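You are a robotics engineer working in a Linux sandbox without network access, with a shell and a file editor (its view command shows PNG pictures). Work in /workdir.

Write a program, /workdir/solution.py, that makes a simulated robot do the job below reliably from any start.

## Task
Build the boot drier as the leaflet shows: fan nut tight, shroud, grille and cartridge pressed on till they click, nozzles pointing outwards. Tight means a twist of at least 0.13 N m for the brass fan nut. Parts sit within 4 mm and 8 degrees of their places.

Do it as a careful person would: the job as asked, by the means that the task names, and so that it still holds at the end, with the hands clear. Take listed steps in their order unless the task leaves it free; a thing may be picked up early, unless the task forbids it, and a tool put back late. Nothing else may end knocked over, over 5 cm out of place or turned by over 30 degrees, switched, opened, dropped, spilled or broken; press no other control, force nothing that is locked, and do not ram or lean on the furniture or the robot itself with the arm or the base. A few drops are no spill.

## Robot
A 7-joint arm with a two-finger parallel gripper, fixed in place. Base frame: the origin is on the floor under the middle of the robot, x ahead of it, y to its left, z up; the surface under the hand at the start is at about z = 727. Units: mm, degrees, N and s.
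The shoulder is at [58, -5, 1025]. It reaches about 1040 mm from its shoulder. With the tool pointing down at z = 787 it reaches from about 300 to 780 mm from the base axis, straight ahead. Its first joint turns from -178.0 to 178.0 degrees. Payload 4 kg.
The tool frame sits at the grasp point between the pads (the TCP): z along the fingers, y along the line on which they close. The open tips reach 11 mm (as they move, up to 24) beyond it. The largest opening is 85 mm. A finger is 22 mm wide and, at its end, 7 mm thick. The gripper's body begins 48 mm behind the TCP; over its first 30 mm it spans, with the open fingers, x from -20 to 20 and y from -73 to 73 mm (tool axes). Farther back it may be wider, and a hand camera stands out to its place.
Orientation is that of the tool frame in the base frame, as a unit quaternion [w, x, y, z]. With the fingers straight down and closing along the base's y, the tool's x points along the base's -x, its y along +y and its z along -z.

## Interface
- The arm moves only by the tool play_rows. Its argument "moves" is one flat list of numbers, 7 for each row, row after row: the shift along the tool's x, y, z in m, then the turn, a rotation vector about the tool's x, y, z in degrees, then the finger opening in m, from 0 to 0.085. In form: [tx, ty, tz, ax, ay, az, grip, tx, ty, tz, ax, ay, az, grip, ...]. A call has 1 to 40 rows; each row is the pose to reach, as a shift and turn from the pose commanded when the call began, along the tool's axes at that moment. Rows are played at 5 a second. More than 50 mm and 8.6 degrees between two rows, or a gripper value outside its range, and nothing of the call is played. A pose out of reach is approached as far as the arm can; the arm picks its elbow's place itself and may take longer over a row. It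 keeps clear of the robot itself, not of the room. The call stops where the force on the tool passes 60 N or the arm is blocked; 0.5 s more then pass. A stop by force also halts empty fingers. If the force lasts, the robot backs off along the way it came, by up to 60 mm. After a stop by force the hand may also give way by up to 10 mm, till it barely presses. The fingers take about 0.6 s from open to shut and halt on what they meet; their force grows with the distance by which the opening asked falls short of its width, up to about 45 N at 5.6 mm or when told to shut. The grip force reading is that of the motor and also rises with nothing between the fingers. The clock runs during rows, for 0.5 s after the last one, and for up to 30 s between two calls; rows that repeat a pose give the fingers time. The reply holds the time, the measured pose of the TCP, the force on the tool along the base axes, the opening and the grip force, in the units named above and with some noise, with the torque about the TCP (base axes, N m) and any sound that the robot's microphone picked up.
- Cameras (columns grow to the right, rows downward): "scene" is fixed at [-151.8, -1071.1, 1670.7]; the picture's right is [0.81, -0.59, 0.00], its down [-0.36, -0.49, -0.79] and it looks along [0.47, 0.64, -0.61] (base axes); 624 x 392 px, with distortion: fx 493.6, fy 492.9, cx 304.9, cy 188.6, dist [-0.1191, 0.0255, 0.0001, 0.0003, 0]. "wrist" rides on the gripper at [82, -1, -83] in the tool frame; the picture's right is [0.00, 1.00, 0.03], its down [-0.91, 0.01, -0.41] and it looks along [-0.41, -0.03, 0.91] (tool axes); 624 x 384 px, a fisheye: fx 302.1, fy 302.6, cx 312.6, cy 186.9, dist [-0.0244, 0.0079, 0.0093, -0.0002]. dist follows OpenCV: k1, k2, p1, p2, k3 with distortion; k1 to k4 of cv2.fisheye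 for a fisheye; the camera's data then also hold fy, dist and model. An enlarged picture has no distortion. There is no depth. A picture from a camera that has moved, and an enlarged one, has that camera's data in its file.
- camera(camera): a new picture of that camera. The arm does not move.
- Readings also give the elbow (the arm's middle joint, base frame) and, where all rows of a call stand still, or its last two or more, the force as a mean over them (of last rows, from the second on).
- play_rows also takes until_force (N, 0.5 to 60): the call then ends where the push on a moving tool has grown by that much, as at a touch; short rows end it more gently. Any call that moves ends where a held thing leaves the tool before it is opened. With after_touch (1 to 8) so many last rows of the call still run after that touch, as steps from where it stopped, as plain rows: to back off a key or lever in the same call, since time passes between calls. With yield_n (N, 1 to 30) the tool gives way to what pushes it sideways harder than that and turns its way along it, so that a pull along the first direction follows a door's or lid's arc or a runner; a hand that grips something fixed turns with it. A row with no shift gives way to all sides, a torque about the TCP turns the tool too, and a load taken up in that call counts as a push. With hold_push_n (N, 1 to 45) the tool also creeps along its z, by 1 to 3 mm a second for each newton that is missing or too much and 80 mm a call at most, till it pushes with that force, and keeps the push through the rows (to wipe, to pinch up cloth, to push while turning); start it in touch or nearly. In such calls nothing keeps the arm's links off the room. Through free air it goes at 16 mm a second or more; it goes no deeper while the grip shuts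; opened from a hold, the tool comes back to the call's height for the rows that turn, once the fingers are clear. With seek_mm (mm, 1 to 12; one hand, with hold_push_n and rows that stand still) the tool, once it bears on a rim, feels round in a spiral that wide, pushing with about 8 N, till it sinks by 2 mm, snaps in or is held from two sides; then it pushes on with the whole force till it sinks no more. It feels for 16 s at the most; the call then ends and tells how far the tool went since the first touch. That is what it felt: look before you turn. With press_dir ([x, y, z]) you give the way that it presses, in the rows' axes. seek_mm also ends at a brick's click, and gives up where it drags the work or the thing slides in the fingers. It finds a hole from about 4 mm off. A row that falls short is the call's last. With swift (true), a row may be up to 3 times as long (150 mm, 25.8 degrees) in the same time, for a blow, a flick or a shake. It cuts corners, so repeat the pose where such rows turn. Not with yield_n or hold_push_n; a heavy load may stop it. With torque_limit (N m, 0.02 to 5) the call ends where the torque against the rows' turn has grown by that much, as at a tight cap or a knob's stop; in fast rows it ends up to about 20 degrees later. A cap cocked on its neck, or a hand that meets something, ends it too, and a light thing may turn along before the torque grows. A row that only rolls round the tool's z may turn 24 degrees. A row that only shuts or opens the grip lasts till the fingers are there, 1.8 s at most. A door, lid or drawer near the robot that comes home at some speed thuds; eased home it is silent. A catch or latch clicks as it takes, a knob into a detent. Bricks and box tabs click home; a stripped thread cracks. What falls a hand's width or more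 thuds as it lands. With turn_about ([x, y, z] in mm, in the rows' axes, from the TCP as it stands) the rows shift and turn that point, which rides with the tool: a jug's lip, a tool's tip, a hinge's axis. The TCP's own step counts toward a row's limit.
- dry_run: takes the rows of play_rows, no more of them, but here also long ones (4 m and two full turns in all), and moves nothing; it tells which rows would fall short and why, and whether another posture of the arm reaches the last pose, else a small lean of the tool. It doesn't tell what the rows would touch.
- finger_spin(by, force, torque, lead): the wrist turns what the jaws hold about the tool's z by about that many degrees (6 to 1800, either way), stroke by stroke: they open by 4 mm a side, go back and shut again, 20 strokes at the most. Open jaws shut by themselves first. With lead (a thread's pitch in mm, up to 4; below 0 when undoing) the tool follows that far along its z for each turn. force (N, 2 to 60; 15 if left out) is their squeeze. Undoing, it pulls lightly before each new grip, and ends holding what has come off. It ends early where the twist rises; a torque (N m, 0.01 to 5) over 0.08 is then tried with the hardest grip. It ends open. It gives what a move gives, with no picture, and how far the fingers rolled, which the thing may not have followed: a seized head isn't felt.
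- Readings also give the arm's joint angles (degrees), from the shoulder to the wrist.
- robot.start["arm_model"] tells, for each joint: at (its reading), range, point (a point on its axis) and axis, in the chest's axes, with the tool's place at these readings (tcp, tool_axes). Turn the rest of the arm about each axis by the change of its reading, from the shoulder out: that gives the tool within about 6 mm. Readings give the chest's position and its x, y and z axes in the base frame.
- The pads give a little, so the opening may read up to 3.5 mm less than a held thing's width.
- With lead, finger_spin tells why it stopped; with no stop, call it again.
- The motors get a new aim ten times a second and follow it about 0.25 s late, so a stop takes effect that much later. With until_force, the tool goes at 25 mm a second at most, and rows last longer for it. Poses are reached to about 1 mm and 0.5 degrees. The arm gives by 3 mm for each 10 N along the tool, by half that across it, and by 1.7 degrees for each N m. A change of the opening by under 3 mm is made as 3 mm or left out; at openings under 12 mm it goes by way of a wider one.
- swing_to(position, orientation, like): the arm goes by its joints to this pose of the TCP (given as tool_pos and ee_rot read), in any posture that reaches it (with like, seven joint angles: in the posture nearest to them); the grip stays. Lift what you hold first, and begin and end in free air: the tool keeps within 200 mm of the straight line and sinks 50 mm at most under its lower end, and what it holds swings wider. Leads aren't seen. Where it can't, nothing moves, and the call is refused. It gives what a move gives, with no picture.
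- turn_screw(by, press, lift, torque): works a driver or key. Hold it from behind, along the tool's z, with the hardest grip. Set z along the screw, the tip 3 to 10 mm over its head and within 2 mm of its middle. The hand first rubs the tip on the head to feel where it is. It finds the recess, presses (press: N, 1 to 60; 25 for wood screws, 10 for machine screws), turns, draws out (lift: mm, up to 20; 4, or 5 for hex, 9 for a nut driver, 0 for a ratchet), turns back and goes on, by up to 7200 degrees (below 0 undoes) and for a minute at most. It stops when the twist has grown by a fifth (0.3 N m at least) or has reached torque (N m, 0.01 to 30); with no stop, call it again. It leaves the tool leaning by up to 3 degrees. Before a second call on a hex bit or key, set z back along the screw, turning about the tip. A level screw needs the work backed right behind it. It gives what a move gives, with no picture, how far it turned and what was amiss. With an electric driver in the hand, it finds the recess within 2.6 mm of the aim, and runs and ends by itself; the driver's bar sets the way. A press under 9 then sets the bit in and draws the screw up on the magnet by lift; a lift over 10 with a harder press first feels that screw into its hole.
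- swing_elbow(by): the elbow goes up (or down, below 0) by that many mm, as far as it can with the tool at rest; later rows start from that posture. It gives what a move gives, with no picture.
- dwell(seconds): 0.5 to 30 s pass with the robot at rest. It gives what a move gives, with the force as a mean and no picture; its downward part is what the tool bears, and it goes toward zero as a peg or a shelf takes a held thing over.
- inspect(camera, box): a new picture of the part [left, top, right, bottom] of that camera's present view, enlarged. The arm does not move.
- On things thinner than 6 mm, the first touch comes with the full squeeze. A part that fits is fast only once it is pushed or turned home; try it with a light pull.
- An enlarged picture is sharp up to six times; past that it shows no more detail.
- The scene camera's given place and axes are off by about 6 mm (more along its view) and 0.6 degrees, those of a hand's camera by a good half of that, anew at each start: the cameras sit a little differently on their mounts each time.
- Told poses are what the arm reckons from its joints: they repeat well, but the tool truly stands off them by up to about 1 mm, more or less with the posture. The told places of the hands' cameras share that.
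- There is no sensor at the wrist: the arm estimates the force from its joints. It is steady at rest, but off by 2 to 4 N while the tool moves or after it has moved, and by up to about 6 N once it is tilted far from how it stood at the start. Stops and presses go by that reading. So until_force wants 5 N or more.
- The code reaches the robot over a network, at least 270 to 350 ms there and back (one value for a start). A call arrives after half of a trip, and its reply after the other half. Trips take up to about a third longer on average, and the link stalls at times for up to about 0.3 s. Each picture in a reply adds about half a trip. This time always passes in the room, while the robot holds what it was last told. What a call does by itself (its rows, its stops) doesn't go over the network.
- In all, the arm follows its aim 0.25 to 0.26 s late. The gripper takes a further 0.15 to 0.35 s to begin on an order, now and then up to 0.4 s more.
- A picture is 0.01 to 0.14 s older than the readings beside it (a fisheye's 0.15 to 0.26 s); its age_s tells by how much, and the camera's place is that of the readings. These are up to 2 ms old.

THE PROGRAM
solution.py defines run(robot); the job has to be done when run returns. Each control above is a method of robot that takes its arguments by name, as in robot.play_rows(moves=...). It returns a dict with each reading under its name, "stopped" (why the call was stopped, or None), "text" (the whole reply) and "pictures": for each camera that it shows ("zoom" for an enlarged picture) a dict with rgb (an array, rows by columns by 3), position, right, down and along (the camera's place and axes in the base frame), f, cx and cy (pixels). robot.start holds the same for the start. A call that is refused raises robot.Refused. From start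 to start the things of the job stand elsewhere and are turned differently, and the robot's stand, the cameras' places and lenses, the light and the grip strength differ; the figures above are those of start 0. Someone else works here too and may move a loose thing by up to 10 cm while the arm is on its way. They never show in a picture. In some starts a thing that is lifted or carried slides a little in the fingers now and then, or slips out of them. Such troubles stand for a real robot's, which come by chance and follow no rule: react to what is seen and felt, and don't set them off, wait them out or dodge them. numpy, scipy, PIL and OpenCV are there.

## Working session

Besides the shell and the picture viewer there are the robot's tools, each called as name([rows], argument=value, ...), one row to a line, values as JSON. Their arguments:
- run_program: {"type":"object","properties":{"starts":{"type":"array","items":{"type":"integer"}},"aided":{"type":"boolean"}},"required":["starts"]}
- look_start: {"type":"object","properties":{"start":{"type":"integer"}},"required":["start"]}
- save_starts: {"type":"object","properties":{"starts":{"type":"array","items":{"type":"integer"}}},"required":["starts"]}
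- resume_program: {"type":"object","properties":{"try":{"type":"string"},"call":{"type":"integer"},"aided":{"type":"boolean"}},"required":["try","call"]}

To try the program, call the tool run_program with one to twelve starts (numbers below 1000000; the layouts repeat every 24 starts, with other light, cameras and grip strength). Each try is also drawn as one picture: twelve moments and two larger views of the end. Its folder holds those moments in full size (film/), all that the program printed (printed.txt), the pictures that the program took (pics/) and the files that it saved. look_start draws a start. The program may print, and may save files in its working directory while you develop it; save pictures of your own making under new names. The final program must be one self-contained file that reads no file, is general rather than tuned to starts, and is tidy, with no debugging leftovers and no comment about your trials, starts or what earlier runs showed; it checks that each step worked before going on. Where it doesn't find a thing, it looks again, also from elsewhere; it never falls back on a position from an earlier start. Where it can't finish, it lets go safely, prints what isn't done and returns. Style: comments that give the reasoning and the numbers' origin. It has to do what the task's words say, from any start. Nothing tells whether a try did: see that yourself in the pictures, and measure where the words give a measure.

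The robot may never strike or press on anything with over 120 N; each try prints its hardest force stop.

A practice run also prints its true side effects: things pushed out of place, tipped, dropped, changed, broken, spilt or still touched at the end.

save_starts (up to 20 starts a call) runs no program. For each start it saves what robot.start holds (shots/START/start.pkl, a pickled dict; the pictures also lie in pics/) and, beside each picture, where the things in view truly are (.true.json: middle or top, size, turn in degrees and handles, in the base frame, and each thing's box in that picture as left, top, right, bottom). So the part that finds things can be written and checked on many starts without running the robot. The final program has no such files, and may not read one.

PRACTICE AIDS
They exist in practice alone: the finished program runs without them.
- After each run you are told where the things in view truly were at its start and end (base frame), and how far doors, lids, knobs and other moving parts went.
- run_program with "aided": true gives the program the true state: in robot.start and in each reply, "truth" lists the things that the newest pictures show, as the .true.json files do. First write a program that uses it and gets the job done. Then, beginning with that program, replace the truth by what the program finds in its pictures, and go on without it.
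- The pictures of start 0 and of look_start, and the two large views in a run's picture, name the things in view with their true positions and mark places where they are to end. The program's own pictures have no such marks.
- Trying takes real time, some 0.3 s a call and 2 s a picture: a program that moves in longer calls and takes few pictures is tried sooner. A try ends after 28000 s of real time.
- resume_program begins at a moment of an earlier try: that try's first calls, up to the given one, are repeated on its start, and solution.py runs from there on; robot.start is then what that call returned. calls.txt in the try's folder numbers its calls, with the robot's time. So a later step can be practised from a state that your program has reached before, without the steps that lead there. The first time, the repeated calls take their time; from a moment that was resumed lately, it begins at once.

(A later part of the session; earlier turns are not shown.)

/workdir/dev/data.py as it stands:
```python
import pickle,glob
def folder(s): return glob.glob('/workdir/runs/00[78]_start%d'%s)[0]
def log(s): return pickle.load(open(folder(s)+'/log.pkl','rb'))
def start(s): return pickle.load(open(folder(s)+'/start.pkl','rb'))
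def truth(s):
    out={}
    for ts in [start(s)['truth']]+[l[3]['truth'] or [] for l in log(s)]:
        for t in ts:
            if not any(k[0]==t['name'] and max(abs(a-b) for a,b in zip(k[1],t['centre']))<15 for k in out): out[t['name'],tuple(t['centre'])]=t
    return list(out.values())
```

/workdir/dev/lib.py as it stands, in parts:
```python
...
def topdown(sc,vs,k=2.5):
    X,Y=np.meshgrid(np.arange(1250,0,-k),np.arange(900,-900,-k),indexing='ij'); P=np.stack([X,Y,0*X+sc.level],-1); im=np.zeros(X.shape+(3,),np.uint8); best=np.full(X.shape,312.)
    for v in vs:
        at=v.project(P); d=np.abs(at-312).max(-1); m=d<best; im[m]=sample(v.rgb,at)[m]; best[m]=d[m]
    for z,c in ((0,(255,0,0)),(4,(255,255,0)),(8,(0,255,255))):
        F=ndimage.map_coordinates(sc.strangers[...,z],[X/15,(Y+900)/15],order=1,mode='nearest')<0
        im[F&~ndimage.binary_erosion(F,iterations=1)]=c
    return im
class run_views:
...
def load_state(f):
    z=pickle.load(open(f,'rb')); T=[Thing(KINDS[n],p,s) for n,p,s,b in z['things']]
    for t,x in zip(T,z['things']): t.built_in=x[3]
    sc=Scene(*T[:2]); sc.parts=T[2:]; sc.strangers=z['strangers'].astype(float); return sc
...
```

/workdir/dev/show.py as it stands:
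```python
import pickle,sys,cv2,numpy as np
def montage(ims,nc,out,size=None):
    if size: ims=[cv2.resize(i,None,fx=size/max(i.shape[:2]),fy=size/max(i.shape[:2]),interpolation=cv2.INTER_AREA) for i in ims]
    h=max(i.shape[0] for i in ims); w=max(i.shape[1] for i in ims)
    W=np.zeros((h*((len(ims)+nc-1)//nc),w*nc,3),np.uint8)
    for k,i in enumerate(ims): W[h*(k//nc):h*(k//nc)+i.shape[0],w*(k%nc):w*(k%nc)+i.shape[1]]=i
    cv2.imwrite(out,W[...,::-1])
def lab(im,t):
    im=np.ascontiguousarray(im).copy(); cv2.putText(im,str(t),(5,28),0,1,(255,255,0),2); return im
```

```bash
cd /workdir && grep -E " plan |noplan|Trouble" runs/028_start157/out.txt | tail -36 | cut -c1-120; cat dev/lib.py
```

```text
#644 1457s/1915 plan short duct 1.73 32 7.35 7.3 54 54 long duct
#667 1505s/1994 plan nozzle 7.25 34 11.83 14.93 56 56 mat
#707 1600s/2091 plan nozzle 7.17 34 3.78 0.09 56 56 mat
#744 1682s/2169 plan nozzle 7.18 34 3.71 0.09 56 56 mat
#781 1763s/2258 plan nozzle 7.19 34 4.03 0.09 56 56 mat
#818 1852s/2348 plan nozzle 7.18 34 3.52 0.1 56 56 mat
#855 1942s/2440 plan nozzle 7.19 34 3.85 0.1 56 56 mat
#892 2030s/2519 plan nozzle 7.19 34 3.82 0.1 56 56 mat
#929 2111s/2597 plan nozzle 7.18 34 3.76 0.1 56 56 mat
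#966 2193s/2679 plan nozzle 7.18 34 3.68 0.11 56 56 mat
#1003 2280s/2762 plan nozzle 7.19 34 3.91 0.11 56 56 mat
#1040 2368s/2841 plan nozzle 7.18 34 4.03 0.11 56 56 mat
#1077 2452s/2909 plan nozzle 7.19 34 3.78 0.11 56 56 mat
Trouble: the moves lead nowhere
#1114 2532s/2983 plan nozzle 7.19 34 3.89 0.11 56 56 mat
#1151 2617s/3065 plan nozzle 7.19 34 3.6 0.11 56 56 mat
#1188 2704s/3141 plan nozzle 7.18 34 3.83 0.11 56 56 mat
#1225 2786s/3213 plan nozzle 7.18 34 3.81 0.12 56 56 mat
#1262 2867s/3292 plan nozzle 7.2 34 3.67 0.11 56 56 mat
#1299 2953s/3373 plan nozzle 7.18 34 3.87 0.12 56 56 mat
#1336 3040s/3445 plan nozzle 7.19 34 3.82 0.11 56 56 mat
#1373 3118s/3511 plan nozzle 7.19 34 3.89 0.11 56 56 mat
#1411 3220s/3649 plan nozzle 7.2 34 3.93 0.12 56 56 mat
#1448 3301s/3725 plan nozzle 7.19 34 3.9 0.12 56 56 mat
#1485 3388s/3808 plan nozzle 7.18 34 4.05 0.12 56 56 mat
#1522 3479s/3887 plan nozzle 7.19 34 3.76 0.12 56 56 mat
Trouble: the moves lead nowhere
#1559 3566s/3960 plan nozzle 7.19 34 3.8 0.12 56 56 mat
#1597 3654s/4051 plan nozzle 5.57 32 59.66 59.73 54 54 short duct
#1623 3719s/4115 plan nozzle 11.62 32 30.17 59.9 54 54 mat
#1666 3826s/4212 plan nozzle 7.59 34 3.93 0.1 56 56 mat
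#1707 3922s/4312 plan nozzle 6.15 32 60.51 59.84 54 54 long duct
#1736 3993s/4383 plan nozzle 5.09 32 10.44 81.91 54 54 short duct
#1764 4049s/4442 plan nozzle 8.46 32 24.97 30.1 54 54 mat
#1804 4139s/4517 plan nozzle 6.3 32 29.68 59.95 54 54 mat
#1850 4238s/4604 plan nozzle 2.01 34 5.06 0.13 56 56 long duct
import sys,glob,time,pickle
sys.path.insert(0,'/workdir/dev')
for _f in sorted(glob.glob('/workdir/src/*.py')): exec(compile(open(_f).read(),_f,'exec'))
from show import montage,lab
import data
np.set_printoptions(precision=2,suppress=True,linewidth=170)
def draw(v,things,k=2,occl=True):
    im=cv2.resize(v.rgb,None,fx=k,fy=k,interpolation=cv2.INTER_CUBIC)
    for t in things:
        p,_=v.contour(t.kind.shape,t.pose,[o for o in things if o is not t] if occl else ())
        for u in v.project(p): cv2.circle(im,tuple(np.round((u*k+(k-1)/2)*8).astype(int).tolist()),7,(255,0,0) if t.kind.colour!='orange' else (0,0,255),-1,cv2.LINE_AA,3)
    return im
def old_views(s):
    L=data.log(s); vs=[View(l[3],np.eye(4),np.ones(3),Thing(hand(85),l[1])) for l in L]
    px=np.vstack([v.image[::8,::8].reshape(-1,3) for v in vs[:5]]); px=px[(px.max(1)<240)&(px.min(1)>25)]
    w=np.median(px/px.mean(1,keepdims=True),0)
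    for v in vs: v.white=w
    return vs
NAMES={'base':'boot drier base','drip dish':'grey drip dish','long duct':'long white duct','short duct':'short yellow duct','nozzle':'orange nozzle','fan rotor':'black fan rotor'}
def desc(kind,T): return '%s yaw %.1f tilt %.1f'%(apply(T,kind.shape.middle).round(1),np.degrees(np.arctan2(T[1,0],T[0,0])),angle_between(T[:3,2],UP))
def new_views(s):
    d='/workdir/runs/011_start%d/'%s; L=pickle.load(open(d+'log.pkl','rb')); vs={}
    for l in L: vs.setdefault(l[0],[]).append(View(l[2],np.eye(4),np.ones(3),Thing(hand(85),l[1])))
    px=np.vstack([v.image[::8,::8].reshape(-1,3) for v in vs['first']]); px=px[(px.max(1)<240)&(px.min(1)>25)]
    w=np.median(px/px.mean(1,keepdims=True),0); B,M=pickle.load(open(d+'first.pkl','rb')); A=sum(vs.values(),[])
    for v in A: v.white=w
    b=Thing(BASE,B); err,sc=calibrate(b,vs['cal'],np.eye(4))
    for v in A: v.frame=v.told@err
    M,ms=fit(MAT,M,vs['survey'],[b],(15,10,6,3,2),doubt(10,(.05,.05,10)))
    return vs,Scene(Thing(MAT,M),b),pickle.load(open(d+'truth.pkl','rb')),(err,sc,ms)
KINDS={k.name:k for k in (MAT,BASE,ROTOR,NUT,SHROUD,FILTER,CARTRIDGE,GRILLE,DISH,LONG,SHORT,NOZZLE)}
def crops(vs,p,things,r=60,n=3,size=300):
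    vs=sorted(vs,key=lambda v:length(v.project(p)-v.size/2))[:n]; out=[]
    for v in vs:
        h=r*v.f/length(p-v.eye); k=max(1,round(size/2/h)); im=draw(v,things,k); c=v.project(p)*k
        out.append(cv2.resize(cv2.getRectSubPix(im,(int(2*h*k),)*2,tuple(c.tolist())),(size,size),interpolation=cv2.INTER_AREA))
    return out+[np.zeros((size,size,3),np.uint8)]*(n-len(out))
def load_scene(f):
    L,S=pickle.load(open(f,'rb')); T=[Thing(KINDS[n],p,.7) for n,p in L]; sc=Scene(*T[:2]); sc.parts=T[2:]; sc.strangers=S; return sc
def topdown(sc,vs,k=2.5):
    X,Y=np.meshgrid(np.arange(1250,0,-k),np.arange(900,-900,-k),indexing='ij'); P=np.stack([X,Y,0*X+sc.level],-1); im=np.zeros(X.shape+(3,),np.uint8); best=np.full(X.shape,312.)
    for v in vs:
        at=v.project(P); d=np.abs(at-312).max(-1); m=d<best; im[m]=sample(v.rgb,at)[m]; best[m]=d[m]
    for z,c in ((0,(255,0,0)),(4,(255,255,0)),(8,(0,255,255))):
        F=ndimage.map_coordinates(sc.strangers[...,z],[X/15,(Y+900)/15],order=1,mode='nearest')<0
        im[F&~ndimage.binary_erosion(F,iterations=1)]=c
    return im
class run_views:
    def __init__(s,d): 
        f=open(glob.glob('/workdir/runs/*%s'%d)[-1]+'/views.pkl','rb'); s.Z=[]; s.c={}
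        while f.peek(1): z=pickle.load(f); s.Z+=z if isinstance(z,list) else [z]
    def __len__(s): return len(s.Z)
    def __getitem__(s,i):
        if isinstance(i,slice): return [s[k] for k in range(len(s))[i]]
        if i not in s.c:
            z=s.Z[i]; T=z['told']; v=View(dict(rgb=cv2.imdecode(z['jpg'],1),position=T[:3,3],right=T[:3,0],down=T[:3,1],along=T[:3,2],f=z['f'],cx=z['centre'][0]+.5,cy=z['centre'][1]+.5),np.eye(4),z['white'],Thing(hand(round(z['opening'])),z['tool']))
            v.frame=z['frame']; v.things=[Thing(KINDS[n],p,c) for n,p,c,b in z['things']]; v.z=z
            for t,x in zip(v.things,z['things']): t.built_in=x[3]
            if len(s.c)>40: s.c.pop(next(iter(s.c)))
            s.c[i]=v
        return s.c[i]
def load_state(f):
    z=pickle.load(open(f,'rb')); T=[Thing(KINDS[n],p,s) for n,p,s,b in z['things']]
    for t,x in zip(T,z['things']): t.built_in=x[3]
    sc=Scene(*T[:2]); sc.parts=T[2:]; sc.strangers=z['strangers'].astype(float); return sc
def seats_of(sc):
    seats=leaflet(sc.base)
    for s in seats:
        if s.support is None: break
        c=[p for p in sc.parts if p.kind is s.kind and p.built_in and gap(p.pose,s.goals[0])[0]<10]
        if c: s.part=c[0]
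    return seats
def held_views(want):
    f=open('/tmp/held.pkl','rb')
    while f.peek(1):
        z=pickle.load(f)
        if want(z):
            R=run_views.__new__(run_views); R.Z=[z]; R.c={}; yield R[0]
```

```bash
cd /workdir && cat src/d_scene.py && sed -n 1,145p src/b_parts.py | grep -v '^$' | cut -c1-200
```

```text
# ---------------------------------------------------------------------------
# The scene: what is known of the things on the table.
# ---------------------------------------------------------------------------

# Scores of a match. A thing that is there gets 0.5 to 0.85; clutter seldom gets more than 0.35.
SURE, LIKELY = 0.55, 0.38
# The room in which strangers are mapped: its lowest corner (z over the mat), its cells and their number.
MAP_CORNER, MAP_CELL, MAP_SIZE = np.array([0, -900, 10]), np.array([15, 15, 30]), (84, 121, 16)
TALLEST_STRANGER = 12  # layers of the map, or 340 mm


def levelled(kind, where, within):
    """The pose laid flat on the nearest face, if that lies within so many degrees."""
    up = where[2, :3]
    faces = [*np.eye(3), *-np.eye(3)] if kind.folds else [UP, -UP, unit(up * (1, 1, 0))]
    face = max(faces, key=lambda f: f @ up)
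    if angle_between(face, up) > within:
        return where
    return turn_about(apply(where, kind.shape.middle), aligning(where[:3, :3] @ face, UP)) @ where


def credit(thing, views, others):
    """From 0 to 1: whether the thing has its kind's colour all over, and more than one view shows most of it."""
    suits, skin = [np.zeros(1)], thing.skin[::3]
    for view in views:
        if view.covers(thing.middle, 0):
            x, y = view.project(skin[view.shows(skin, others)]).round().astype(int).T
            bright = view.image[y, x].mean(1) / np.median(view.image[::16, ::16])
            shade = {'light': ramp(bright, 0.7, 1.1), 'dark': ramp(bright, 1.3, 0.9)}.get(thing.kind.colour, 1)
            suits.append(view.likeness(thing.kind.colour)[y, x] * shade)
    suits = np.concatenate(suits)
    return ramp(suits.mean(), 0.4, 0.75) * ramp(len(suits) / len(skin), 0.2, 1.5)


def overlap(a, b):
    """Whether two things claim the same room."""
    apart = np.linalg.norm(a.middle - b.middle)
    return apart < 15 or apart < a.kind.shape.radius + b.kind.shape.radius and np.mean(a.distance(b.skin) < -1) > 0.04


def best_rough(kind, poses, views):
    """The pose that suits views best which may be some mm off, as a thing; None if none does."""
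    found = [Thing(kind, where, Match(kind, where, views, (), 8).score(blur=3)) for where in poses]
    return max((thing for thing in found if thing.score > LIKELY), key=lambda thing: thing.score, default=None)


def find_base(views, level):
    """The base, which stands near that level. Only its middle tells its ends apart, so both ways round are tried."""
    poses = []
    for _, where, view in proposals(BASE, views, [], level + DECK, lean=40)[:3]:
        for yaw in (0, 180):
            start, _ = in_depth(BASE, levelled(BASE, where, 50) @ turn(z=yaw), view.eye, views, (), 60)
            poses.append(fit(BASE, start, views, (), (20, 12, 8, 4))[0])
    return best_rough(BASE, poses, views)


def find_mat(views, base):
    """The mat has nearly the table's colour, so it is found by a rack, from which it runs under the base."""
    poses = []
    for rack in RACKS:
        for _, where, view in proposals(rack, views, [], base.pose[2, 3] + rack.shape.middle[2], lean=40)[:3]:
            where, _ = in_depth(rack, levelled(rack, where, 50), view.eye, views, (), 20)
            where, _ = fit(rack, where, views, (), (12, 8, 4), LEVEL)
            where = min((where @ turn_about(rack.shape.middle, (0, 0, yaw)) for yaw in (0, 180)), key=lambda T: gap(T, base.pose)[0])
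            # The rows of holes, and what stands in them, can put that find off by a good part of a rack, or on the other rack.
            for x, y in ((1, 0), (0, 0.7), (0.5, 0)):
                where = max((where @ shift(x * far, y * far) for far in range(-120, 121, 10)),
                            key=lambda T: Match(MAT, T, views, (), 12).score(blur=4))
            poses += [fit(MAT, where @ turn(z=yaw), views, (), (15, 10, 6), LEVEL)[0] for yaw in (0, 180)]
    return best_rough(MAT, poses, views)


class Scene:
    def __init__(self, mat, base):
        self.mat, self.base, self.parts = mat, base, []
        self.strangers = np.full(MAP_SIZE, 100.0)
        self.hints = []  # finds that were too poor to be believed
        self.lost = []  # parts as they were last believed to be, before they went missing
        self.failures = []  # poses of the tool at which a grip went wrong

    @property
    def level(self):
        return self.mat.pose[2, 3]

    def things(self, *but):
        return [thing for thing in (self.mat, self.base, *self.parts) if thing not in but]

    def loose(self, kind):
        return [part for part in self.parts if part.kind is kind and not part.built_in]

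    def doubtful(self):
        return [part for part in self.parts if part.score < SURE and not part.built_in]

    def missing(self, kind):
        return kind.count - sum(part.kind is kind for part in self.parts)

    def forget(self, part):
        self.parts.remove(part)
        self.lost.append(part)

    def move(self, thing, where):
        """Corrects a thing's pose. The base takes along all that is on it."""
        for part in [part for part in self.parts if thing is self.base and self.on_base(part)]:
            part.pose = where @ inverse(thing.pose) @ part.pose
        thing.pose = where

    def over_base(self, points):
        return np.all(np.abs(apply(inverse(self.base.pose), points)[..., :2]) < BASE.shape.bounds[1][:2] + 10, -1)

    def on_base(self, part):
        return self.over_base(part.middle) and apply(inverse(self.base.pose), part.skin)[:, 2].min() > DECK - 10

    def topmost(self, part):
        """The last of the parts that are built in one on another from this one up."""
        stack = [other for other in self.parts if part.built_in and other.built_in and length((other.pose - part.pose)[:2, 3]) < 20]
        return max(stack, key=lambda other: other.pose[2, 3], default=part)

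    def height(self, points):
        """How far points are from the mat or the table."""
        slab = MAT.shape.solids[0]
        return np.minimum(slab.own_distance(apply(slab.into @ inverse(self.mat.pose), points)),
                          points[..., 2] - self.level + MAT_HEIGHT)

    def from_mat(self, points):
        """How far points lie beside the mat."""
        return length(np.maximum(np.abs(apply(inverse(self.mat.pose), points)[..., :2]) - np.divide(MAT_SIZE, 2), 0))

    def holes(self, things):
        """The poses in which a spigot can stand: in the racks, in the base's sockets and in the ducts among these things."""
        return [*(self.mat.pose @ RACK_HOLES), *(self.base.pose @ SOCKETS @ shift(z=SOCKET_TOP - SPIGOT)),
                *(duct.pose @ shift(z=duct.kind.height - SPIGOT) for duct in things if duct.kind in (LONG, SHORT))]

    def footing(self, thing, others):
        """1 if the thing can rest where it is seen, 0 if nothing known props it up, -1 if it is sunk in."""
        skin = thing.skin
        clear = self.height(skin)
        if clear.min() < -4:
            return -1
        if any(gap(hole, thing.pose)[0] < 6 for hole in self.holes(others)):
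            return 1
        for other in others:
            if np.linalg.norm(other.middle - thing.middle) < other.kind.shape.radius + thing.kind.shape.radius:
                clear = np.minimum(clear, other.distance(skin))
        if np.mean(clear < -4) > 0.03:
            return -1
        feet = skin[clear < 3.5, :2].astype(np.float32)
        return int(len(feet) > 0 and cv2.pointPolygonTest(cv2.convexHull(feet), skin.mean(0)[:2].tolist(), True) > -6)

    def best_of(self, kind, rough, views, others):
        """Fits several rough poses of one thing and gives the thing that explains the most, if any."""
        starts, radius = [], kind.shape.radius
        for where, eye in rough:
            # A thing's outline looks much alike from its two ends.
            flipped = where @ turn_about(kind.shape.middle, (180, 0, 0))
            for start in (levelled(kind, where, 25), levelled(kind, flipped, 25), where):
                if start[2, 2] > 0.99 or start[:3, 2] @ where[:3, 2] > 0 or len(starts) == 1:
                    if not any(np.all(np.less(difference(kind, start, s), (radius / 4, 10))) for s, _ in starts):
                        starts.append((start, eye))
            if len(starts) >= 10:
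                break
        # A rough pose may be sunk into what it lies on, so that must not hide it yet.
        parts, ranked = [o for o in others if o.kind not in (MAT, BASE)], []
        for start, eye in starts:
            where, score = in_depth(kind, start, eye, views, parts, 24)
            flat = np.allclose(levelled(kind, where, 25), where)
            sunk = -min(self.height(apply(where, kind.shape.corners)).min(), 0)
            ranked.append((score + 0.08 * flat - 0.015 * sunk, where, flat))
        ranked.sort(key=lambda r: -r[0])
        most, best, fitted = -np.inf, None, []
        for score, where, flat in ranked[:6]:
            if score < max(0.28, 0.7 * ranked[0][0]):
                break
            trust = doubt(10, (0.5, 0.5, 15) if flat else 15)
            where, _ = fit(kind, where, views, parts, (radius / 7 + 1, radius / 10 + 1), trust)
            if any(np.all(np.less(difference(kind, where, other), (1.5, 3))) for other in fitted):
                continue
            fitted.append(where)
            if kind is NUT and where[2, 2] < 0:  # its two ends are alike
                where = where @ turn_about(kind.shape.middle, (180, 0, 0))
            thing = Thing(kind, *fit(kind, where, views, others, (radius / 10 + 1, radius / 20 + 1, 2)))
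            footing = self.footing(thing, others)
            evidence = Match(kind, thing.pose, views, others, 2).evidence() * (1 if footing else 0.6)
            thing.score = (thing.score - 0.1 * (1 - footing)) * credit(thing, views, others)
            if footing >= 0 and evidence > most:
                most, best = evidence, thing
        return best

    def in_holes(self, kind, views, others):
        """The things that stand in holes, where too little of their outline shows for a search."""
        for hole in self.holes(others) if kind in PEGS else ():
            poses = [hole @ turn(z=90 * k) for k in range(4 // kind.folds)]
            scores = [Match(kind, where, views, others, 6).score(blur=2.5) for where in poses]
            if max(scores) > 0.3:
                thing = Thing(kind, *fit(kind, poses[np.argmax(scores)], views, others, (6, 4, 2), doubt(2, 3)))
                thing.score *= credit(thing, views, others)
                yield thing

    def admit(self, thing):
        """Takes in a new find unless a better one claims its room, or its kind has enough better ones."""
        rivals = [part for part in self.parts if overlap(thing, part)]
        if thing.score > LIKELY and all(thing.score > rival.score and not rival.built_in for rival in rivals):
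            self.parts = [part for part in self.parts if part not in rivals] + [thing]
            if self.missing(thing.kind) < 0:
                self.parts.remove(min(self.loose(thing.kind), key=lambda part: part.score))
            self.lost = [part for part in self.lost if self.missing(part.kind)]
        elif thing.score > LIKELY / 3 and not rivals:
            self.hints.append(thing)

    def find(self, kind, views, level, within):
        """Searches the views for things of a kind that lie about at a level, while any is missing or doubtful."""
        def wanted():
            return self.missing(kind) + sum(part.kind is kind for part in self.doubtful())

        for thing in self.in_holes(kind, views, self.things(*self.doubtful())) if wanted() else ():
            self.admit(thing)
        if not wanted():
            return
        rough, tries, known = [], 8 + 4 * wanted(), self.things(*self.doubtful())
        for _, where, view in proposals(kind, views, known, level + 0.7 * kind.shape.middle[2], within=within):
            way = apply(where, kind.shape.middle) - view.eye
            lowest = np.min(kind.shape.skin @ where[2, :3]) + where[2, 3]
            rough.append((shift(*way * (level - lowest) / way[2]) @ where, view.eye))
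        spots = np.reshape([apply(where, kind.shape.middle)[:2] for where, _ in rough], (-1, 2))
        left = np.ones(len(rough), bool)
        while left.any() and tries > 0 and wanted():
            group = left & (np.linalg.norm(spots - spots[left][0], axis=1) < 0.4 * kind.shape.radius + 4)
            left &= ~group
            thing = self.best_of(kind, itertools.compress(rough, group), views, self.things(*self.doubtful()))
            tries -= 1 if thing else 0.25
            if thing:
                self.admit(thing)

    def update(self, views, within):
        """Measures anew the loose parts that two of the views show, forgets those that are gone and seeks the rest."""
        for part in [part for part in self.parts if not part.built_in]:
            others = self.things(part)
            if sum(view.shows(part.skin[::5], others).mean() > 0.7 for view in views) >= 2:
                part.pose, score = fit(part.kind, part.pose, views, others, (5, 3, 2), doubt(3, 4))
                # Glare can hide the colour, so that is not held against a part that was sure.
                part.score = (score - 0.1 * (1 - self.footing(part, others))) * (part.score > SURE or credit(part, views, others))
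                if part.score < LIKELY:
                    self.forget(part)
        for height, kind in itertools.product((0, DECK), PARTS):
            self.find(kind, views, self.level + height, self.over_base if height else within)
        for nut in self.loose(NUT):  # it is too small to show a slight tilt
            nut.pose = levelled(NUT, nut.pose, 15)

    def bare(self, view):
        """A mask of what is surely no stranger: the kit, and the table as far as it runs from the mat with no edge."""
        x, y = view.project(view.eye + 100 * loose_edges(view, None, [self.mat])[0]).round().astype(int).T
        known = view.silhouettes(self.things())
        fences = known.copy()
        fences[y, x] = 1
        _, labels, facts, _ = cv2.connectedComponentsWithStats(1 - cv2.dilate(fences, None, iterations=4), connectivity=4)
        ring = apply(self.mat.pose, outline(np.divide(MAT_SIZE, 2) + 25, 30, 5)[0] - MAT_HEIGHT * UP)
        x, y = view.project(ring[view.shows(ring)]).round().astype(int).T
        table = np.bincount(labels[y, x], view.likeness('grey')[y, x], len(facts)) > 5
        table &= facts[:, cv2.CC_STAT_AREA] > 3000
        table[0] = False
        bare = cv2.dilate(table[labels].astype(np.uint8), None, iterations=5) | cv2.dilate(known, None, iterations=12)
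        return bare > cv2.dilate(view.silhouettes([]), None, iterations=13)

    def map_strangers(self, views):
        """Carves out the room that the leaflet and other things may fill: all that no view looks through."""
        points = np.indices(MAP_SIZE).reshape(3, -1).T * MAP_CELL + MAP_CORNER + self.level * UP
        covered, seen, free = np.zeros((3, len(points)), bool)
        for view in views:
            inside = np.flatnonzero(view.shows(points) & (points[:, 2] < view.eye[2] - 100))
            shown = inside[view.shows(points[inside], self.things(self.mat))]
            x, y = view.project(points[shown]).round().astype(int).T
            covered[inside], seen[shown], free[shown[self.bare(view)[y, x]]] = True, True, True
        # Things stand on the table, so all is free above a free point. Between the mat and the robot stands nothing.
        filled = (seen | ~covered).reshape(MAP_SIZE) & ~np.logical_or.accumulate(free.reshape(MAP_SIZE), 2)
        corners = np.vstack([apply(self.mat.pose, MAT.shape.corners)[:, :2], (0, 500), (0, -500)])
        beyond = np.ones(MAP_SIZE[1::-1], np.uint8)
        cv2.fillConvexPoly(beyond, cv2.convexHull(((corners - MAP_CORNER[:2]) / MAP_CELL[:2]).round().astype(np.int32)), 0)
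        filled = ndimage.binary_opening(filled & (beyond.T > 0)[..., None], np.ones((2, 2, 1)))
        filled[..., TALLEST_STRANGER:] = False
        outside, inside = (ndimage.distance_transform_edt(f, MAP_CELL) for f in (~filled, filled))
        self.strangers = outside - np.maximum(inside - MAP_CELL[0], 0) - MAP_CELL[0] / 2

    def from_strangers(self, points):
        """How far points are from where something may be. A lost part counts as long as it is not found elsewhere."""
        cells = (points - MAP_CORNER - self.level * UP) / MAP_CELL
        mapped = ndimage.map_coordinates(self.strangers, cells.T, order=1, mode='nearest')
        return np.min([mapped, *(part.distance(points) for part in self.lost)], 0)

    def in_the_open(self, points):
        """Which points lie near the mat and not within a tall stranger: the leaflet is full of pictures of parts."""
        return (self.from_mat(points) < 250) & (self.from_strangers(points * (1, 1, 0) + (self.level + 130) * UP) > -13)
# ---------------------------------------------------------------------------
# The kit and the hand. All sizes were measured in enlarged pictures. A part's
# frame has its origin in the middle of its foot, with z up as it is built in.
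# ---------------------------------------------------------------------------
ROUND = 0  # a symmetry: any turn about z
class Kind:
    """A sort of thing. `marks` are the sharp edges by which it is measured, `folds` its symmetry."""
    def __init__(self, name, solids, colour, folds, count=1, marks=None, step=3.0):
        self.name, self.colour, self.folds, self.count = name, colour, folds, count
        self.shape = Shape(solids, step)
        self.marks = Shape(marks, step) if marks else self.shape
        self.height = self.shape.bounds[1][2]
class Thing:
    def __init__(self, kind, where, score=0.0):
        self.kind, self.pose, self.score = kind, where, score
        self.clicked = self.built_in = self.fetched = False
        self.tries = 0  # that have failed since it was last taken
    @property
    def middle(self):
        return apply(self.pose, self.kind.shape.middle)
    @property
    def skin(self):
        return apply(self.pose, self.kind.shape.skin)
    def distance(self, points):
        return self.kind.shape.distance(apply(inverse(self.pose), points))
SOCKETS = [shift(x, y) for x in (-104, 104) for y in (-45, 45)]
SHAFT, WELL = shift(0, 28), shift(0, -52)
DECK, SOCKET_TOP, SPIGOT = 53.0, 74.0, 20.0
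LEDGE = 50.7  # inside the shroud, for the filter
THREAD = 6.5  # the nut runs this far down the shaft, at 1 mm a turn (M6)
def base_solids(rims):
    return [Solid((310, 170), 0, DECK, 16, rims=rims),
            *(Solid(38, DECK, SOCKET_TOP, 4, 26.2, 1, 'TtB', place) for place in SOCKETS),
            cylinder(66, DECK, 60, 60.2, rims='Tt', frame=SHAFT),
            cylinder(30, DECK, 64, 21.4, rims='Tt', frame=WELL),
            cylinder(47, DECK, DECK + 0.3, rims=rims[:1], frame=SHAFT),
            cylinder(18, DECK, 59, rims='T', frame=SHAFT),
            cylinder(8, 59, 85, rims='S', frame=SHAFT),
            cylinder(6, 85, 96, rims='TS', frame=SHAFT)]
def duct_solids(height):
    """The spigot, the body, and the socket in its top, on whose floor the airway shows as a dark square."""
    floor = height - SPIGOT
    return [FOOT, Solid(32, SPIGOT, height, 3, 26.2, 1, 'TBSt'), Solid(30, SPIGOT, floor, rims=''),
            Solid(20, floor - 0.1, floor, rims='T')]
FOOT = Solid(25.4, 0, SPIGOT, 2, 19.8, 0.5, 'BSb')
SNOUT = shift(z=52.4) @ turn(y=55)
BASE = Kind('base', base_solids('TBS'), 'blue', 1, marks=base_solids(''))
ROTOR = Kind('fan rotor', [cylinder(48, 0, 14, rims='TBS'), cylinder(18, 14, 26, 8.6, rims='TSt')], 'dark', ROUND, step=2)
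# The nut's knurled side mirrors the room, so only its faces can be relied on.
NUT = Kind('fan nut', [cylinder(21.8, 0, 12.5, 7.4, rims=''), cylinder(20.8, 0, 12.5, 7.4, rims='TBt')], 'yellow', ROUND, step=1.2,
           marks=[cylinder(21.2, 0.4, 12, 7.4, rims=''), cylinder(20.8, 12, 12.5, 7.4, rims='Tt')])
SHROUD = Kind('shroud', [cylinder(58, 0, 68.5, 52.9), cylinder(53, LEDGE - 3, LEDGE, 43.8, rims='t')], 'green', ROUND)
FILTER = Kind('filter', [cylinder(50.7, 0, 9), cylinder(14, 9, 23)], 'light', ROUND, step=2)
CARTRIDGE = Kind('cartridge', [cylinder(17, 0, 2, rims='B'), cylinder(19.4, 1.2, 10, rims='BS'), cylinder(26, 10, 32),
                               cylinder(22, 32, 34, rims='T')], 'purple', ROUND, step=1.5)
GRILLE = Kind('grille', [cylinder(51, 0, 6, rims='BS'), cylinder(58, 6, 20), cylinder(52, 20, 23, 44, rims='Tt'),
                         cylinder(12, 20, 23, rims='T')], 'grey', ROUND)
DISH = Kind('drip dish', [Solid((84, 58), 0, 16, 6, (78, 52), 3, 'TBSt'), Solid((78, 52), 0, 3, 3, 39.4, 1, 'b'),
                          Solid(44.6, 3, 10, 3, 39.4, 1, 'Tt')], 'grey', 2, 4)
LONG = Kind('long duct', duct_solids(116), 'grey', 4, 4)
SHORT = Kind('short duct', duct_solids(72), 'yellow', 4, 2)
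NOZZLE = Kind('nozzle', [FOOT, Solid(32, SPIGOT, 50, 3), Solid((25, 34), -15.3, 68.7, 9, frame=SNOUT, soft=True)],
              'orange', 1, 4, step=2)
PEGS = (LONG, SHORT, NOZZLE)  # these have the square spigot
CLICKING = {SHROUD: 48, CARTRIDGE: 0, GRILLE: 41}  # with the opening at which both finger tips stand on the part's top
# In the order of search: once the boldly coloured parts are known, their edges mislead no more.
PARTS = (SHROUD, SHORT, NOZZLE, CARTRIDGE, NUT, GRILLE, DISH, LONG, FILTER, ROTOR)
# The mat carries three wooden racks. Its frame lies in its top face, 12 mm over the table.
MAT_SIZE, MAT_HEIGHT = (884, 349), 12.0
DUCT_RACK, NOZZLE_RACK = shift(-312.5, 90), shift(247.5, 12.5)
DUCT_HOLES = [DUCT_RACK @ shift(x, y) for x in (-70, 0, 70) for y in (-35, 35)]
NOZZLE_HOLES = [NOZZLE_RACK @ shift(y=y) for y in (-112.5, -37.5, 37.5, 112.5)]
RACK_HOLES = DUCT_HOLES + NOZZLE_HOLES
def rack_solids(size, height, place, holes):
    return [Solid(size, 0, height, 3, rims='TB', frame=place),
            *(Solid(26.2, height - 0.1, height, 1, rims='T', frame=hole) for hole in holes)]
RACKS = (Kind('duct rack', rack_solids((186.6, 116.6), 14, DUCT_RACK, DUCT_HOLES), 'wood', 2),
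         Kind('nozzle rack', rack_solids((46.6, 271.6), 18, NOZZLE_RACK, NOZZLE_HOLES), 'wood', 2))
WOOD = [*RACKS[0].shape.solids, *RACKS[1].shape.solids, Solid(41, 0, 10, 3, 20.4, 10.2, 'TBt', shift(387.5, -25))]
MAT = Kind('mat', [Solid(MAT_SIZE, -MAT_HEIGHT, 0, 11, rims='T'), *WOOD], None, 1, step=4,
           marks=[Solid(MAT_SIZE, -MAT_HEIGHT, 0, 11, rims=''), *WOOD])
def finger_reach(opening):
    """How far the tips lie beyond the TCP: they swing on 57 mm links, from 11 mm (open) to 24 mm."""
    return min(np.sqrt(57.15 ** 2 - (opening / 2 - 4.9) ** 2) - 32, 24.5)
def pinch(opening):
    """The point of the tool frame about which a part is held."""
    return (finger_reach(opening) - 8) * UP
class Hand(Kind):
    """The gripper at an opening, with its cameras and the last link of the arm, in the tool frame."""
    BODY = [Solid((44, 56), -85, -48, 8), Solid((76, 86), -110, -72, 30), cylinder(80, -190, -105),
            cylinder(94, -350, -190), Solid((28, 34), -121, -82, frame=shift(-42)),
            Solid((44, 44), -116, -80, 5, frame=shift(85)), Solid((50, 24), -128, -100, frame=shift(52)),
            Solid((50, 90), -168, -136, 8, frame=shift(54))]
    def __init__(self, opening):
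        y, tip, tips, links = opening / 2, finger_reach(opening), [], []
        for side in (np.eye(4), turn(z=180)):
            tips += [Solid((22, 7), tip - 38, tip, frame=side @ shift(y=y + 3.5)),
                     Solid((20, 8), tip - 48, tip - 6, frame=side @ shift(y=y + 9))]
            links += [self.link(side, (y + 7, tip - 44), (13, -79), 38),
                      self.link(side, (y + 20, tip - 50), (57 + opening / 12, -65 - 0.3 * opening), 28)]
        super().__init__('hand', self.BODY + tips + links, 'grey', 1, marks=tips + links, step=8)
        self.tips, self.bulk = Shape(tips), Shape(self.BODY + links, 8)
    @staticmethod
    def link(side, a, b, width):
        way = np.subtract(b, a)
        frame = shift(0, *np.add(a, b) / 2) @ turn(x=np.degrees(np.arctan2(way[1], way[0]))) @ turn(y=90)
        return Solid((13, np.linalg.norm(way) + 13), -width / 2, width / 2, 6.5, frame=side @ frame)
hand = functools.lru_cache(None)(Hand)
HAND_HULL = hand(0).bulk.corners[spatial.ConvexHull(hand(0).bulk.corners).vertices]
```

```bash
cd /workdir && cat > dev/tt.py <<'E'
from lib import *
ims=[]
for s in (140,141,150,157):
    R=run_views('028_start%d'%s); f=sorted(glob.glob('runs/028_start%d/state*.pkl'%s),key=lambda f:int(f.split('state')[1][:-4]))[0]
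    sc=load_state(f); im=topdown(sc,R[0:18],3)
    ims.append(im)
cv2.imwrite('/tmp/a.png',np.vstack([np.hstack(ims[:2]),np.hstack(ims[2:])])[...,::-1])
E
OMP_NUM_THREADS=1 python dev/tt.py
```

```text
(no output)
```

View /tmp/a.png

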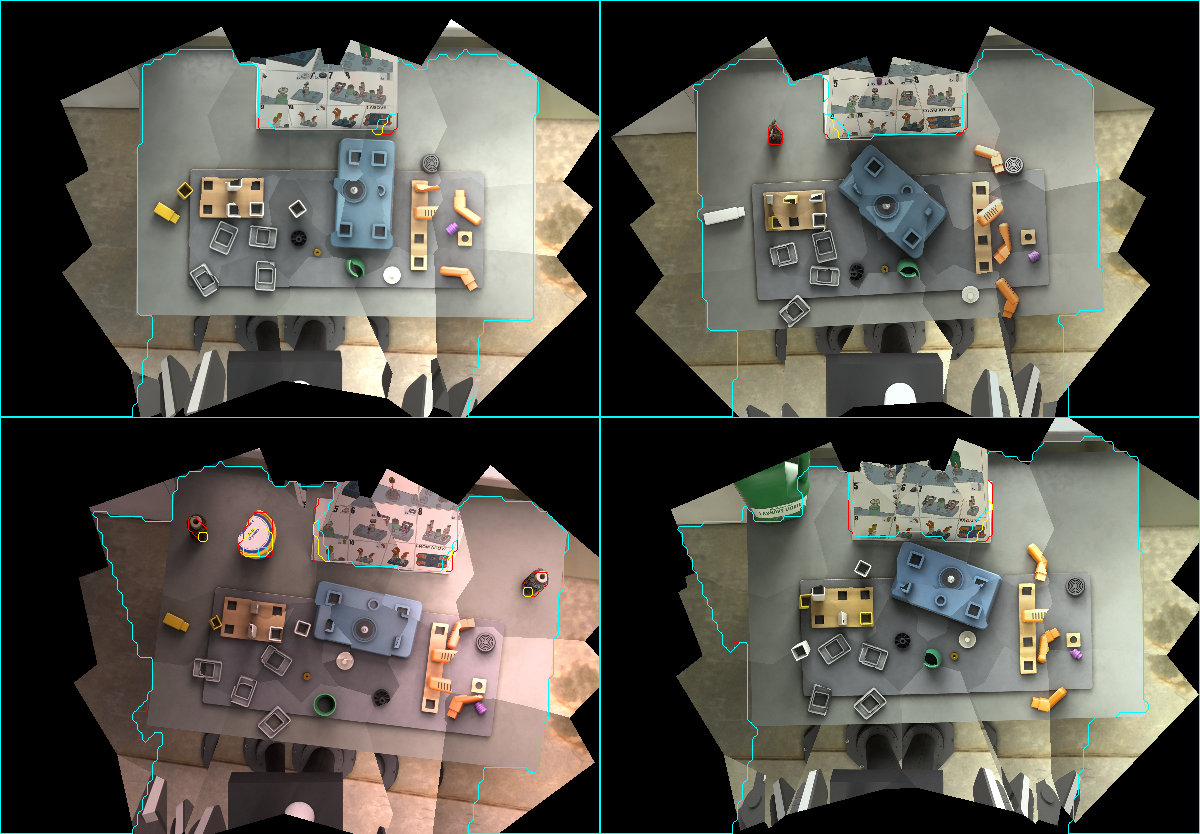

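```bash
cd /workdir && sed -n '/^def loose_edges/,$p' src/c_vision.py; sed -n '/^COLOURS/,/^class View/p' src/c_vision.py; grep -n -A14 "def likeness" src/c_vision.py; for d in runs/028_*; do head -1 $d/out.txt | cut -c1-150; done
```

```text
def loose_edges(view, colour, known):
    """Rays to both ends, and the strength, of each bit of edge in that colour which no known thing explains."""
    at, normal, strength = view.edgels
    x, y = at.astype(int).T
    strength = strength * cv2.dilate(view.likeness(colour), None, iterations=2)[y, x]
    explained = view.silhouettes(thing for thing in known if thing.kind not in (MAT, BASE, DISH))
    for thing in known:
        if view.covers(thing.middle, thing.kind.shape.radius):
            p, t = view.contour(thing.kind.shape, thing.pose, ())
            cv2.polylines(explained, np.round(view.project(np.stack([p - 2 * t, p + 2 * t], 1))).astype(np.int32), False, 1)
    keep = (strength > 0.25) & (cv2.dilate(explained, None)[y, x] == 0)
    return view.rays(at[keep]), view.rays(at[keep] + normal[keep, ::-1] * (-1, 1)), strength[keep]


def match_tile(kind, lean, view, edges, middle):
    """The poses near a point at which the kind's outline suits the loose edges best, with their scores."""
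    matrix, turns, cell, side = templates(kind, lean)
    distance = np.linalg.norm(middle - view.eye)
    axes = turn(*aligning(view.frame[:3, 2], middle - view.eye))[:3, :3] @ view.frame[:3, :3]
    width = TILE + 2 * side
    near = edges[0] @ axes[:, 2] > np.cos(0.72 * width * cell / distance)
    edges = [values[near] for values in edges]
    a, b = ((rays @ axes[:, :2]) / (rays @ axes[:, 2:]) * distance / cell for rays in edges[:2])
    index = np.round(a + width // 2).astype(int)
    inside = np.all((index >= 0) & (index < width), 1)
    way = np.round(np.arctan2(*(b - a)[inside].T[::-1]) / np.pi * BINS).astype(int) % BINS
    field = np.zeros((BINS, width, width), np.float32)
    np.maximum.at(field, (way, index[inside, 1], index[inside, 0]), edges[2][inside])
    if field.max(0).sum() < 35:
        return []
    # The templates are coarse, so an edge also counts a little in the next direction and the next cell.
    for axis in range(3):
        field = np.maximum(field, 0.6 * ndimage.maximum_filter1d(field, 3, axis, mode='nearest' if axis else 'wrap'))
    # In a tangle of edges every outline finds some, so the tangle's own level is taken off.
    field -= 0.6 * ndimage.uniform_filter(field.mean(0), 5)
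    windows = np.lib.stride_tricks.sliding_window_view(field, (TILE, TILE), (1, 2))
    scores = matrix @ windows.reshape(-1, TILE * TILE)
    cells, best = scores.argmax(1), scores.max(1)
    found = []
    for i in np.argsort(-best)[:25]:
        if best[i] > max(0.3, 0.75 * best.max()):
            place = middle + axes[:, :2] @ (np.array(divmod(cells[i], TILE)[::-1]) - TILE // 2) * cell
            found.append((best[i], pose(axes @ turns[i], place) @ shift(*-kind.shape.middle), view))
    return found


def proposals(kind, views, known, level, lean=180, within=lambda points: True):
    """Rough poses of a kind, best first, wherever the views show loose edges near a level."""
    found, stride, tiles = [], TILE * templates(kind, lean)[2], {}
    for view in views:
        edges = loose_edges(view, kind.colour, known)
        rays = edges[0][edges[0][:, 2] < -0.3]
        spots = view.eye + rays * (level - view.eye[2]) / rays[:, 2:]
        spots = spots[np.broadcast_to(within(spots), len(spots))]
        around = [np.round(spots[:, :2] / stride + step) @ (1, 1j) for step in itertools.product((-0.3, 0.3), repeat=2)]
        for tile, count in zip(*np.unique(around, return_counts=True)):
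            if count > 30:
                tiles.setdefault((tile.real * stride, tile.imag * stride, level), []).append((view, edges))
    for middle, seen in tiles.items():
        # The two views that have the tile nearest to their middle will do.
        for view, edges in sorted(seen, key=lambda s: length(s[0].project(middle) - s[0].size * (0.5, 0.45)))[:2]:
            found += match_tile(kind, lean, view, edges, np.array(middle))
    return sorted(found, key=lambda f: -f[0])


def difference(kind, A, B):
    """Distance and angle between two poses of a kind, but for its symmetry."""
    distance = np.linalg.norm(apply(A, kind.shape.middle) - apply(B, kind.shape.middle))
    if kind.folds == ROUND:
        return distance, angle_between(A[:3, 2], B[:3, 2])
    return distance, min(gap(A @ turn(z=360 * k / kind.folds), B)[1] for k in range(kind.folds))


def in_depth(kind, where, eye, views, others, span):
    """Slides a pose along the line of sight of the view that proposed it until the other views agree."""
    match = Match(kind, where, views, others, 0.7 * span)
    way = unit(match.pivot - eye)
    blur = kind.shape.radius / 30 + 0.5
    score, depth = max((match.score(match.across @ way * depth, blur) - 0.02 * abs(depth) / span, depth)
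                       for depth in spaced(-span, span, blur))
    return shift(*way * depth) @ where, score
COLOURS = {'orange': (10, 50, 0.30), 'yellow': (30, 70, 0.25), 'wood': (15, 60, 0.15), 'green': (100, 170, 0.25),
           'blue': (175, 230, 0.15), 'purple': (250, 320, 0.20)}
BINS = 8  # directions of an edge
TILE = 16  # a search covers so many cells each way at a time


def ramp(value, zero, one):
    return np.clip((value - zero) / (one - zero), 0, 1)


def sample(image, at):
    at = at.astype(np.float32)
    return cv2.remap(image, at[..., 0], at[..., 1], cv2.INTER_LINEAR, borderMode=cv2.BORDER_REPLICATE)


class View:
91:    def likeness(self, colour):
92-        """How well each pixel suits a colour, from 0 to 1."""
93-        if colour not in self.colours:
94-            hue, saturation, value = cv2.split(cv2.cvtColor((self.image / self.white + 8).astype(np.float32),
95-                                                            cv2.COLOR_RGB2HSV))
96-            if colour in COLOURS:
97-                low, high, least = COLOURS[colour]
98-                suits = ramp(np.minimum(hue - low, high - hue), -8, 0) * ramp(saturation, least / 2, least)
99-                # Where the colour's strongest channel is burnt out, hue and saturation say nothing against it.
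100-                # The camera's gain can put that ceiling well below 255.
101-                channel = self.image[..., round((low + high) / 240) % 3]
102-                suits = np.maximum(suits, 0.9 * ramp(channel / max(np.percentile(channel[::3, ::3], 99.8), 200), 0.93, 0.97))
103-            else:
104-                suits = ramp(saturation, 0.45, 0.3) if colour else np.ones_like(value)
105-            self.colours = dict([*self.colours.items(), (colour, suits)][-2:])  # more would fill the memory
#76 150s/308 update 15 base 0.79 mat 0.67 car 0.50 nut 0.58 rot 0.62 MISSING []
#76 154s/365 update 15 base 0.82 mat 0.66 noz 0.64 car 0.51 gri 0.53 fil 0.44 rot 0.64 MISSING ['fan nut']
#76 151s/260 update 15 base 0.76 mat 0.65 sho 0.63 noz 0.61 noz 0.62 car 0.43 nut 0.49 rot 0.57 MISSING []
#78 161s/302 update 15 base 0.82 mat 0.58 noz 0.62 car 0.45 nut 0.61 rot 0.62 MISSING []
#76 155s/317 update 15 base 0.83 mat 0.73 noz 0.62 noz 0.60 noz 0.46 car 0.49 rot 0.59 MISSING []
#76 159s/328 update 15 base 0.84 mat 0.73 car 0.54 MISSING []
#77 159s/267 update 15 base 0.85 mat 0.69 sho 0.62 rot 0.63 MISSING ['cartridge']
#76 156s/249 update 15 base 0.79 mat 0.63 shr 0.65 car 0.40 nut 0.63 rot 0.60 MISSING []
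#76 151s/312 update 15 base 0.82 mat 0.77 noz 0.62 car 0.54 nut 0.61 gri 0.57 rot 0.65 MISSING []
#76 150s/315 update 15 base 0.84 mat 0.66 noz 0.65 noz 0.64 car 0.45 rot 0.63 MISSING ['fan nut']
#76 150s/297 update 15 base 0.77 mat 0.72 sho 0.65 noz 0.59 car 0.51 nut 0.59 rot 0.61 MISSING []
#76 153s/301 update 15 base 0.75 mat 0.70 sho 0.62 noz 0.64 car 0.60 MISSING []
```

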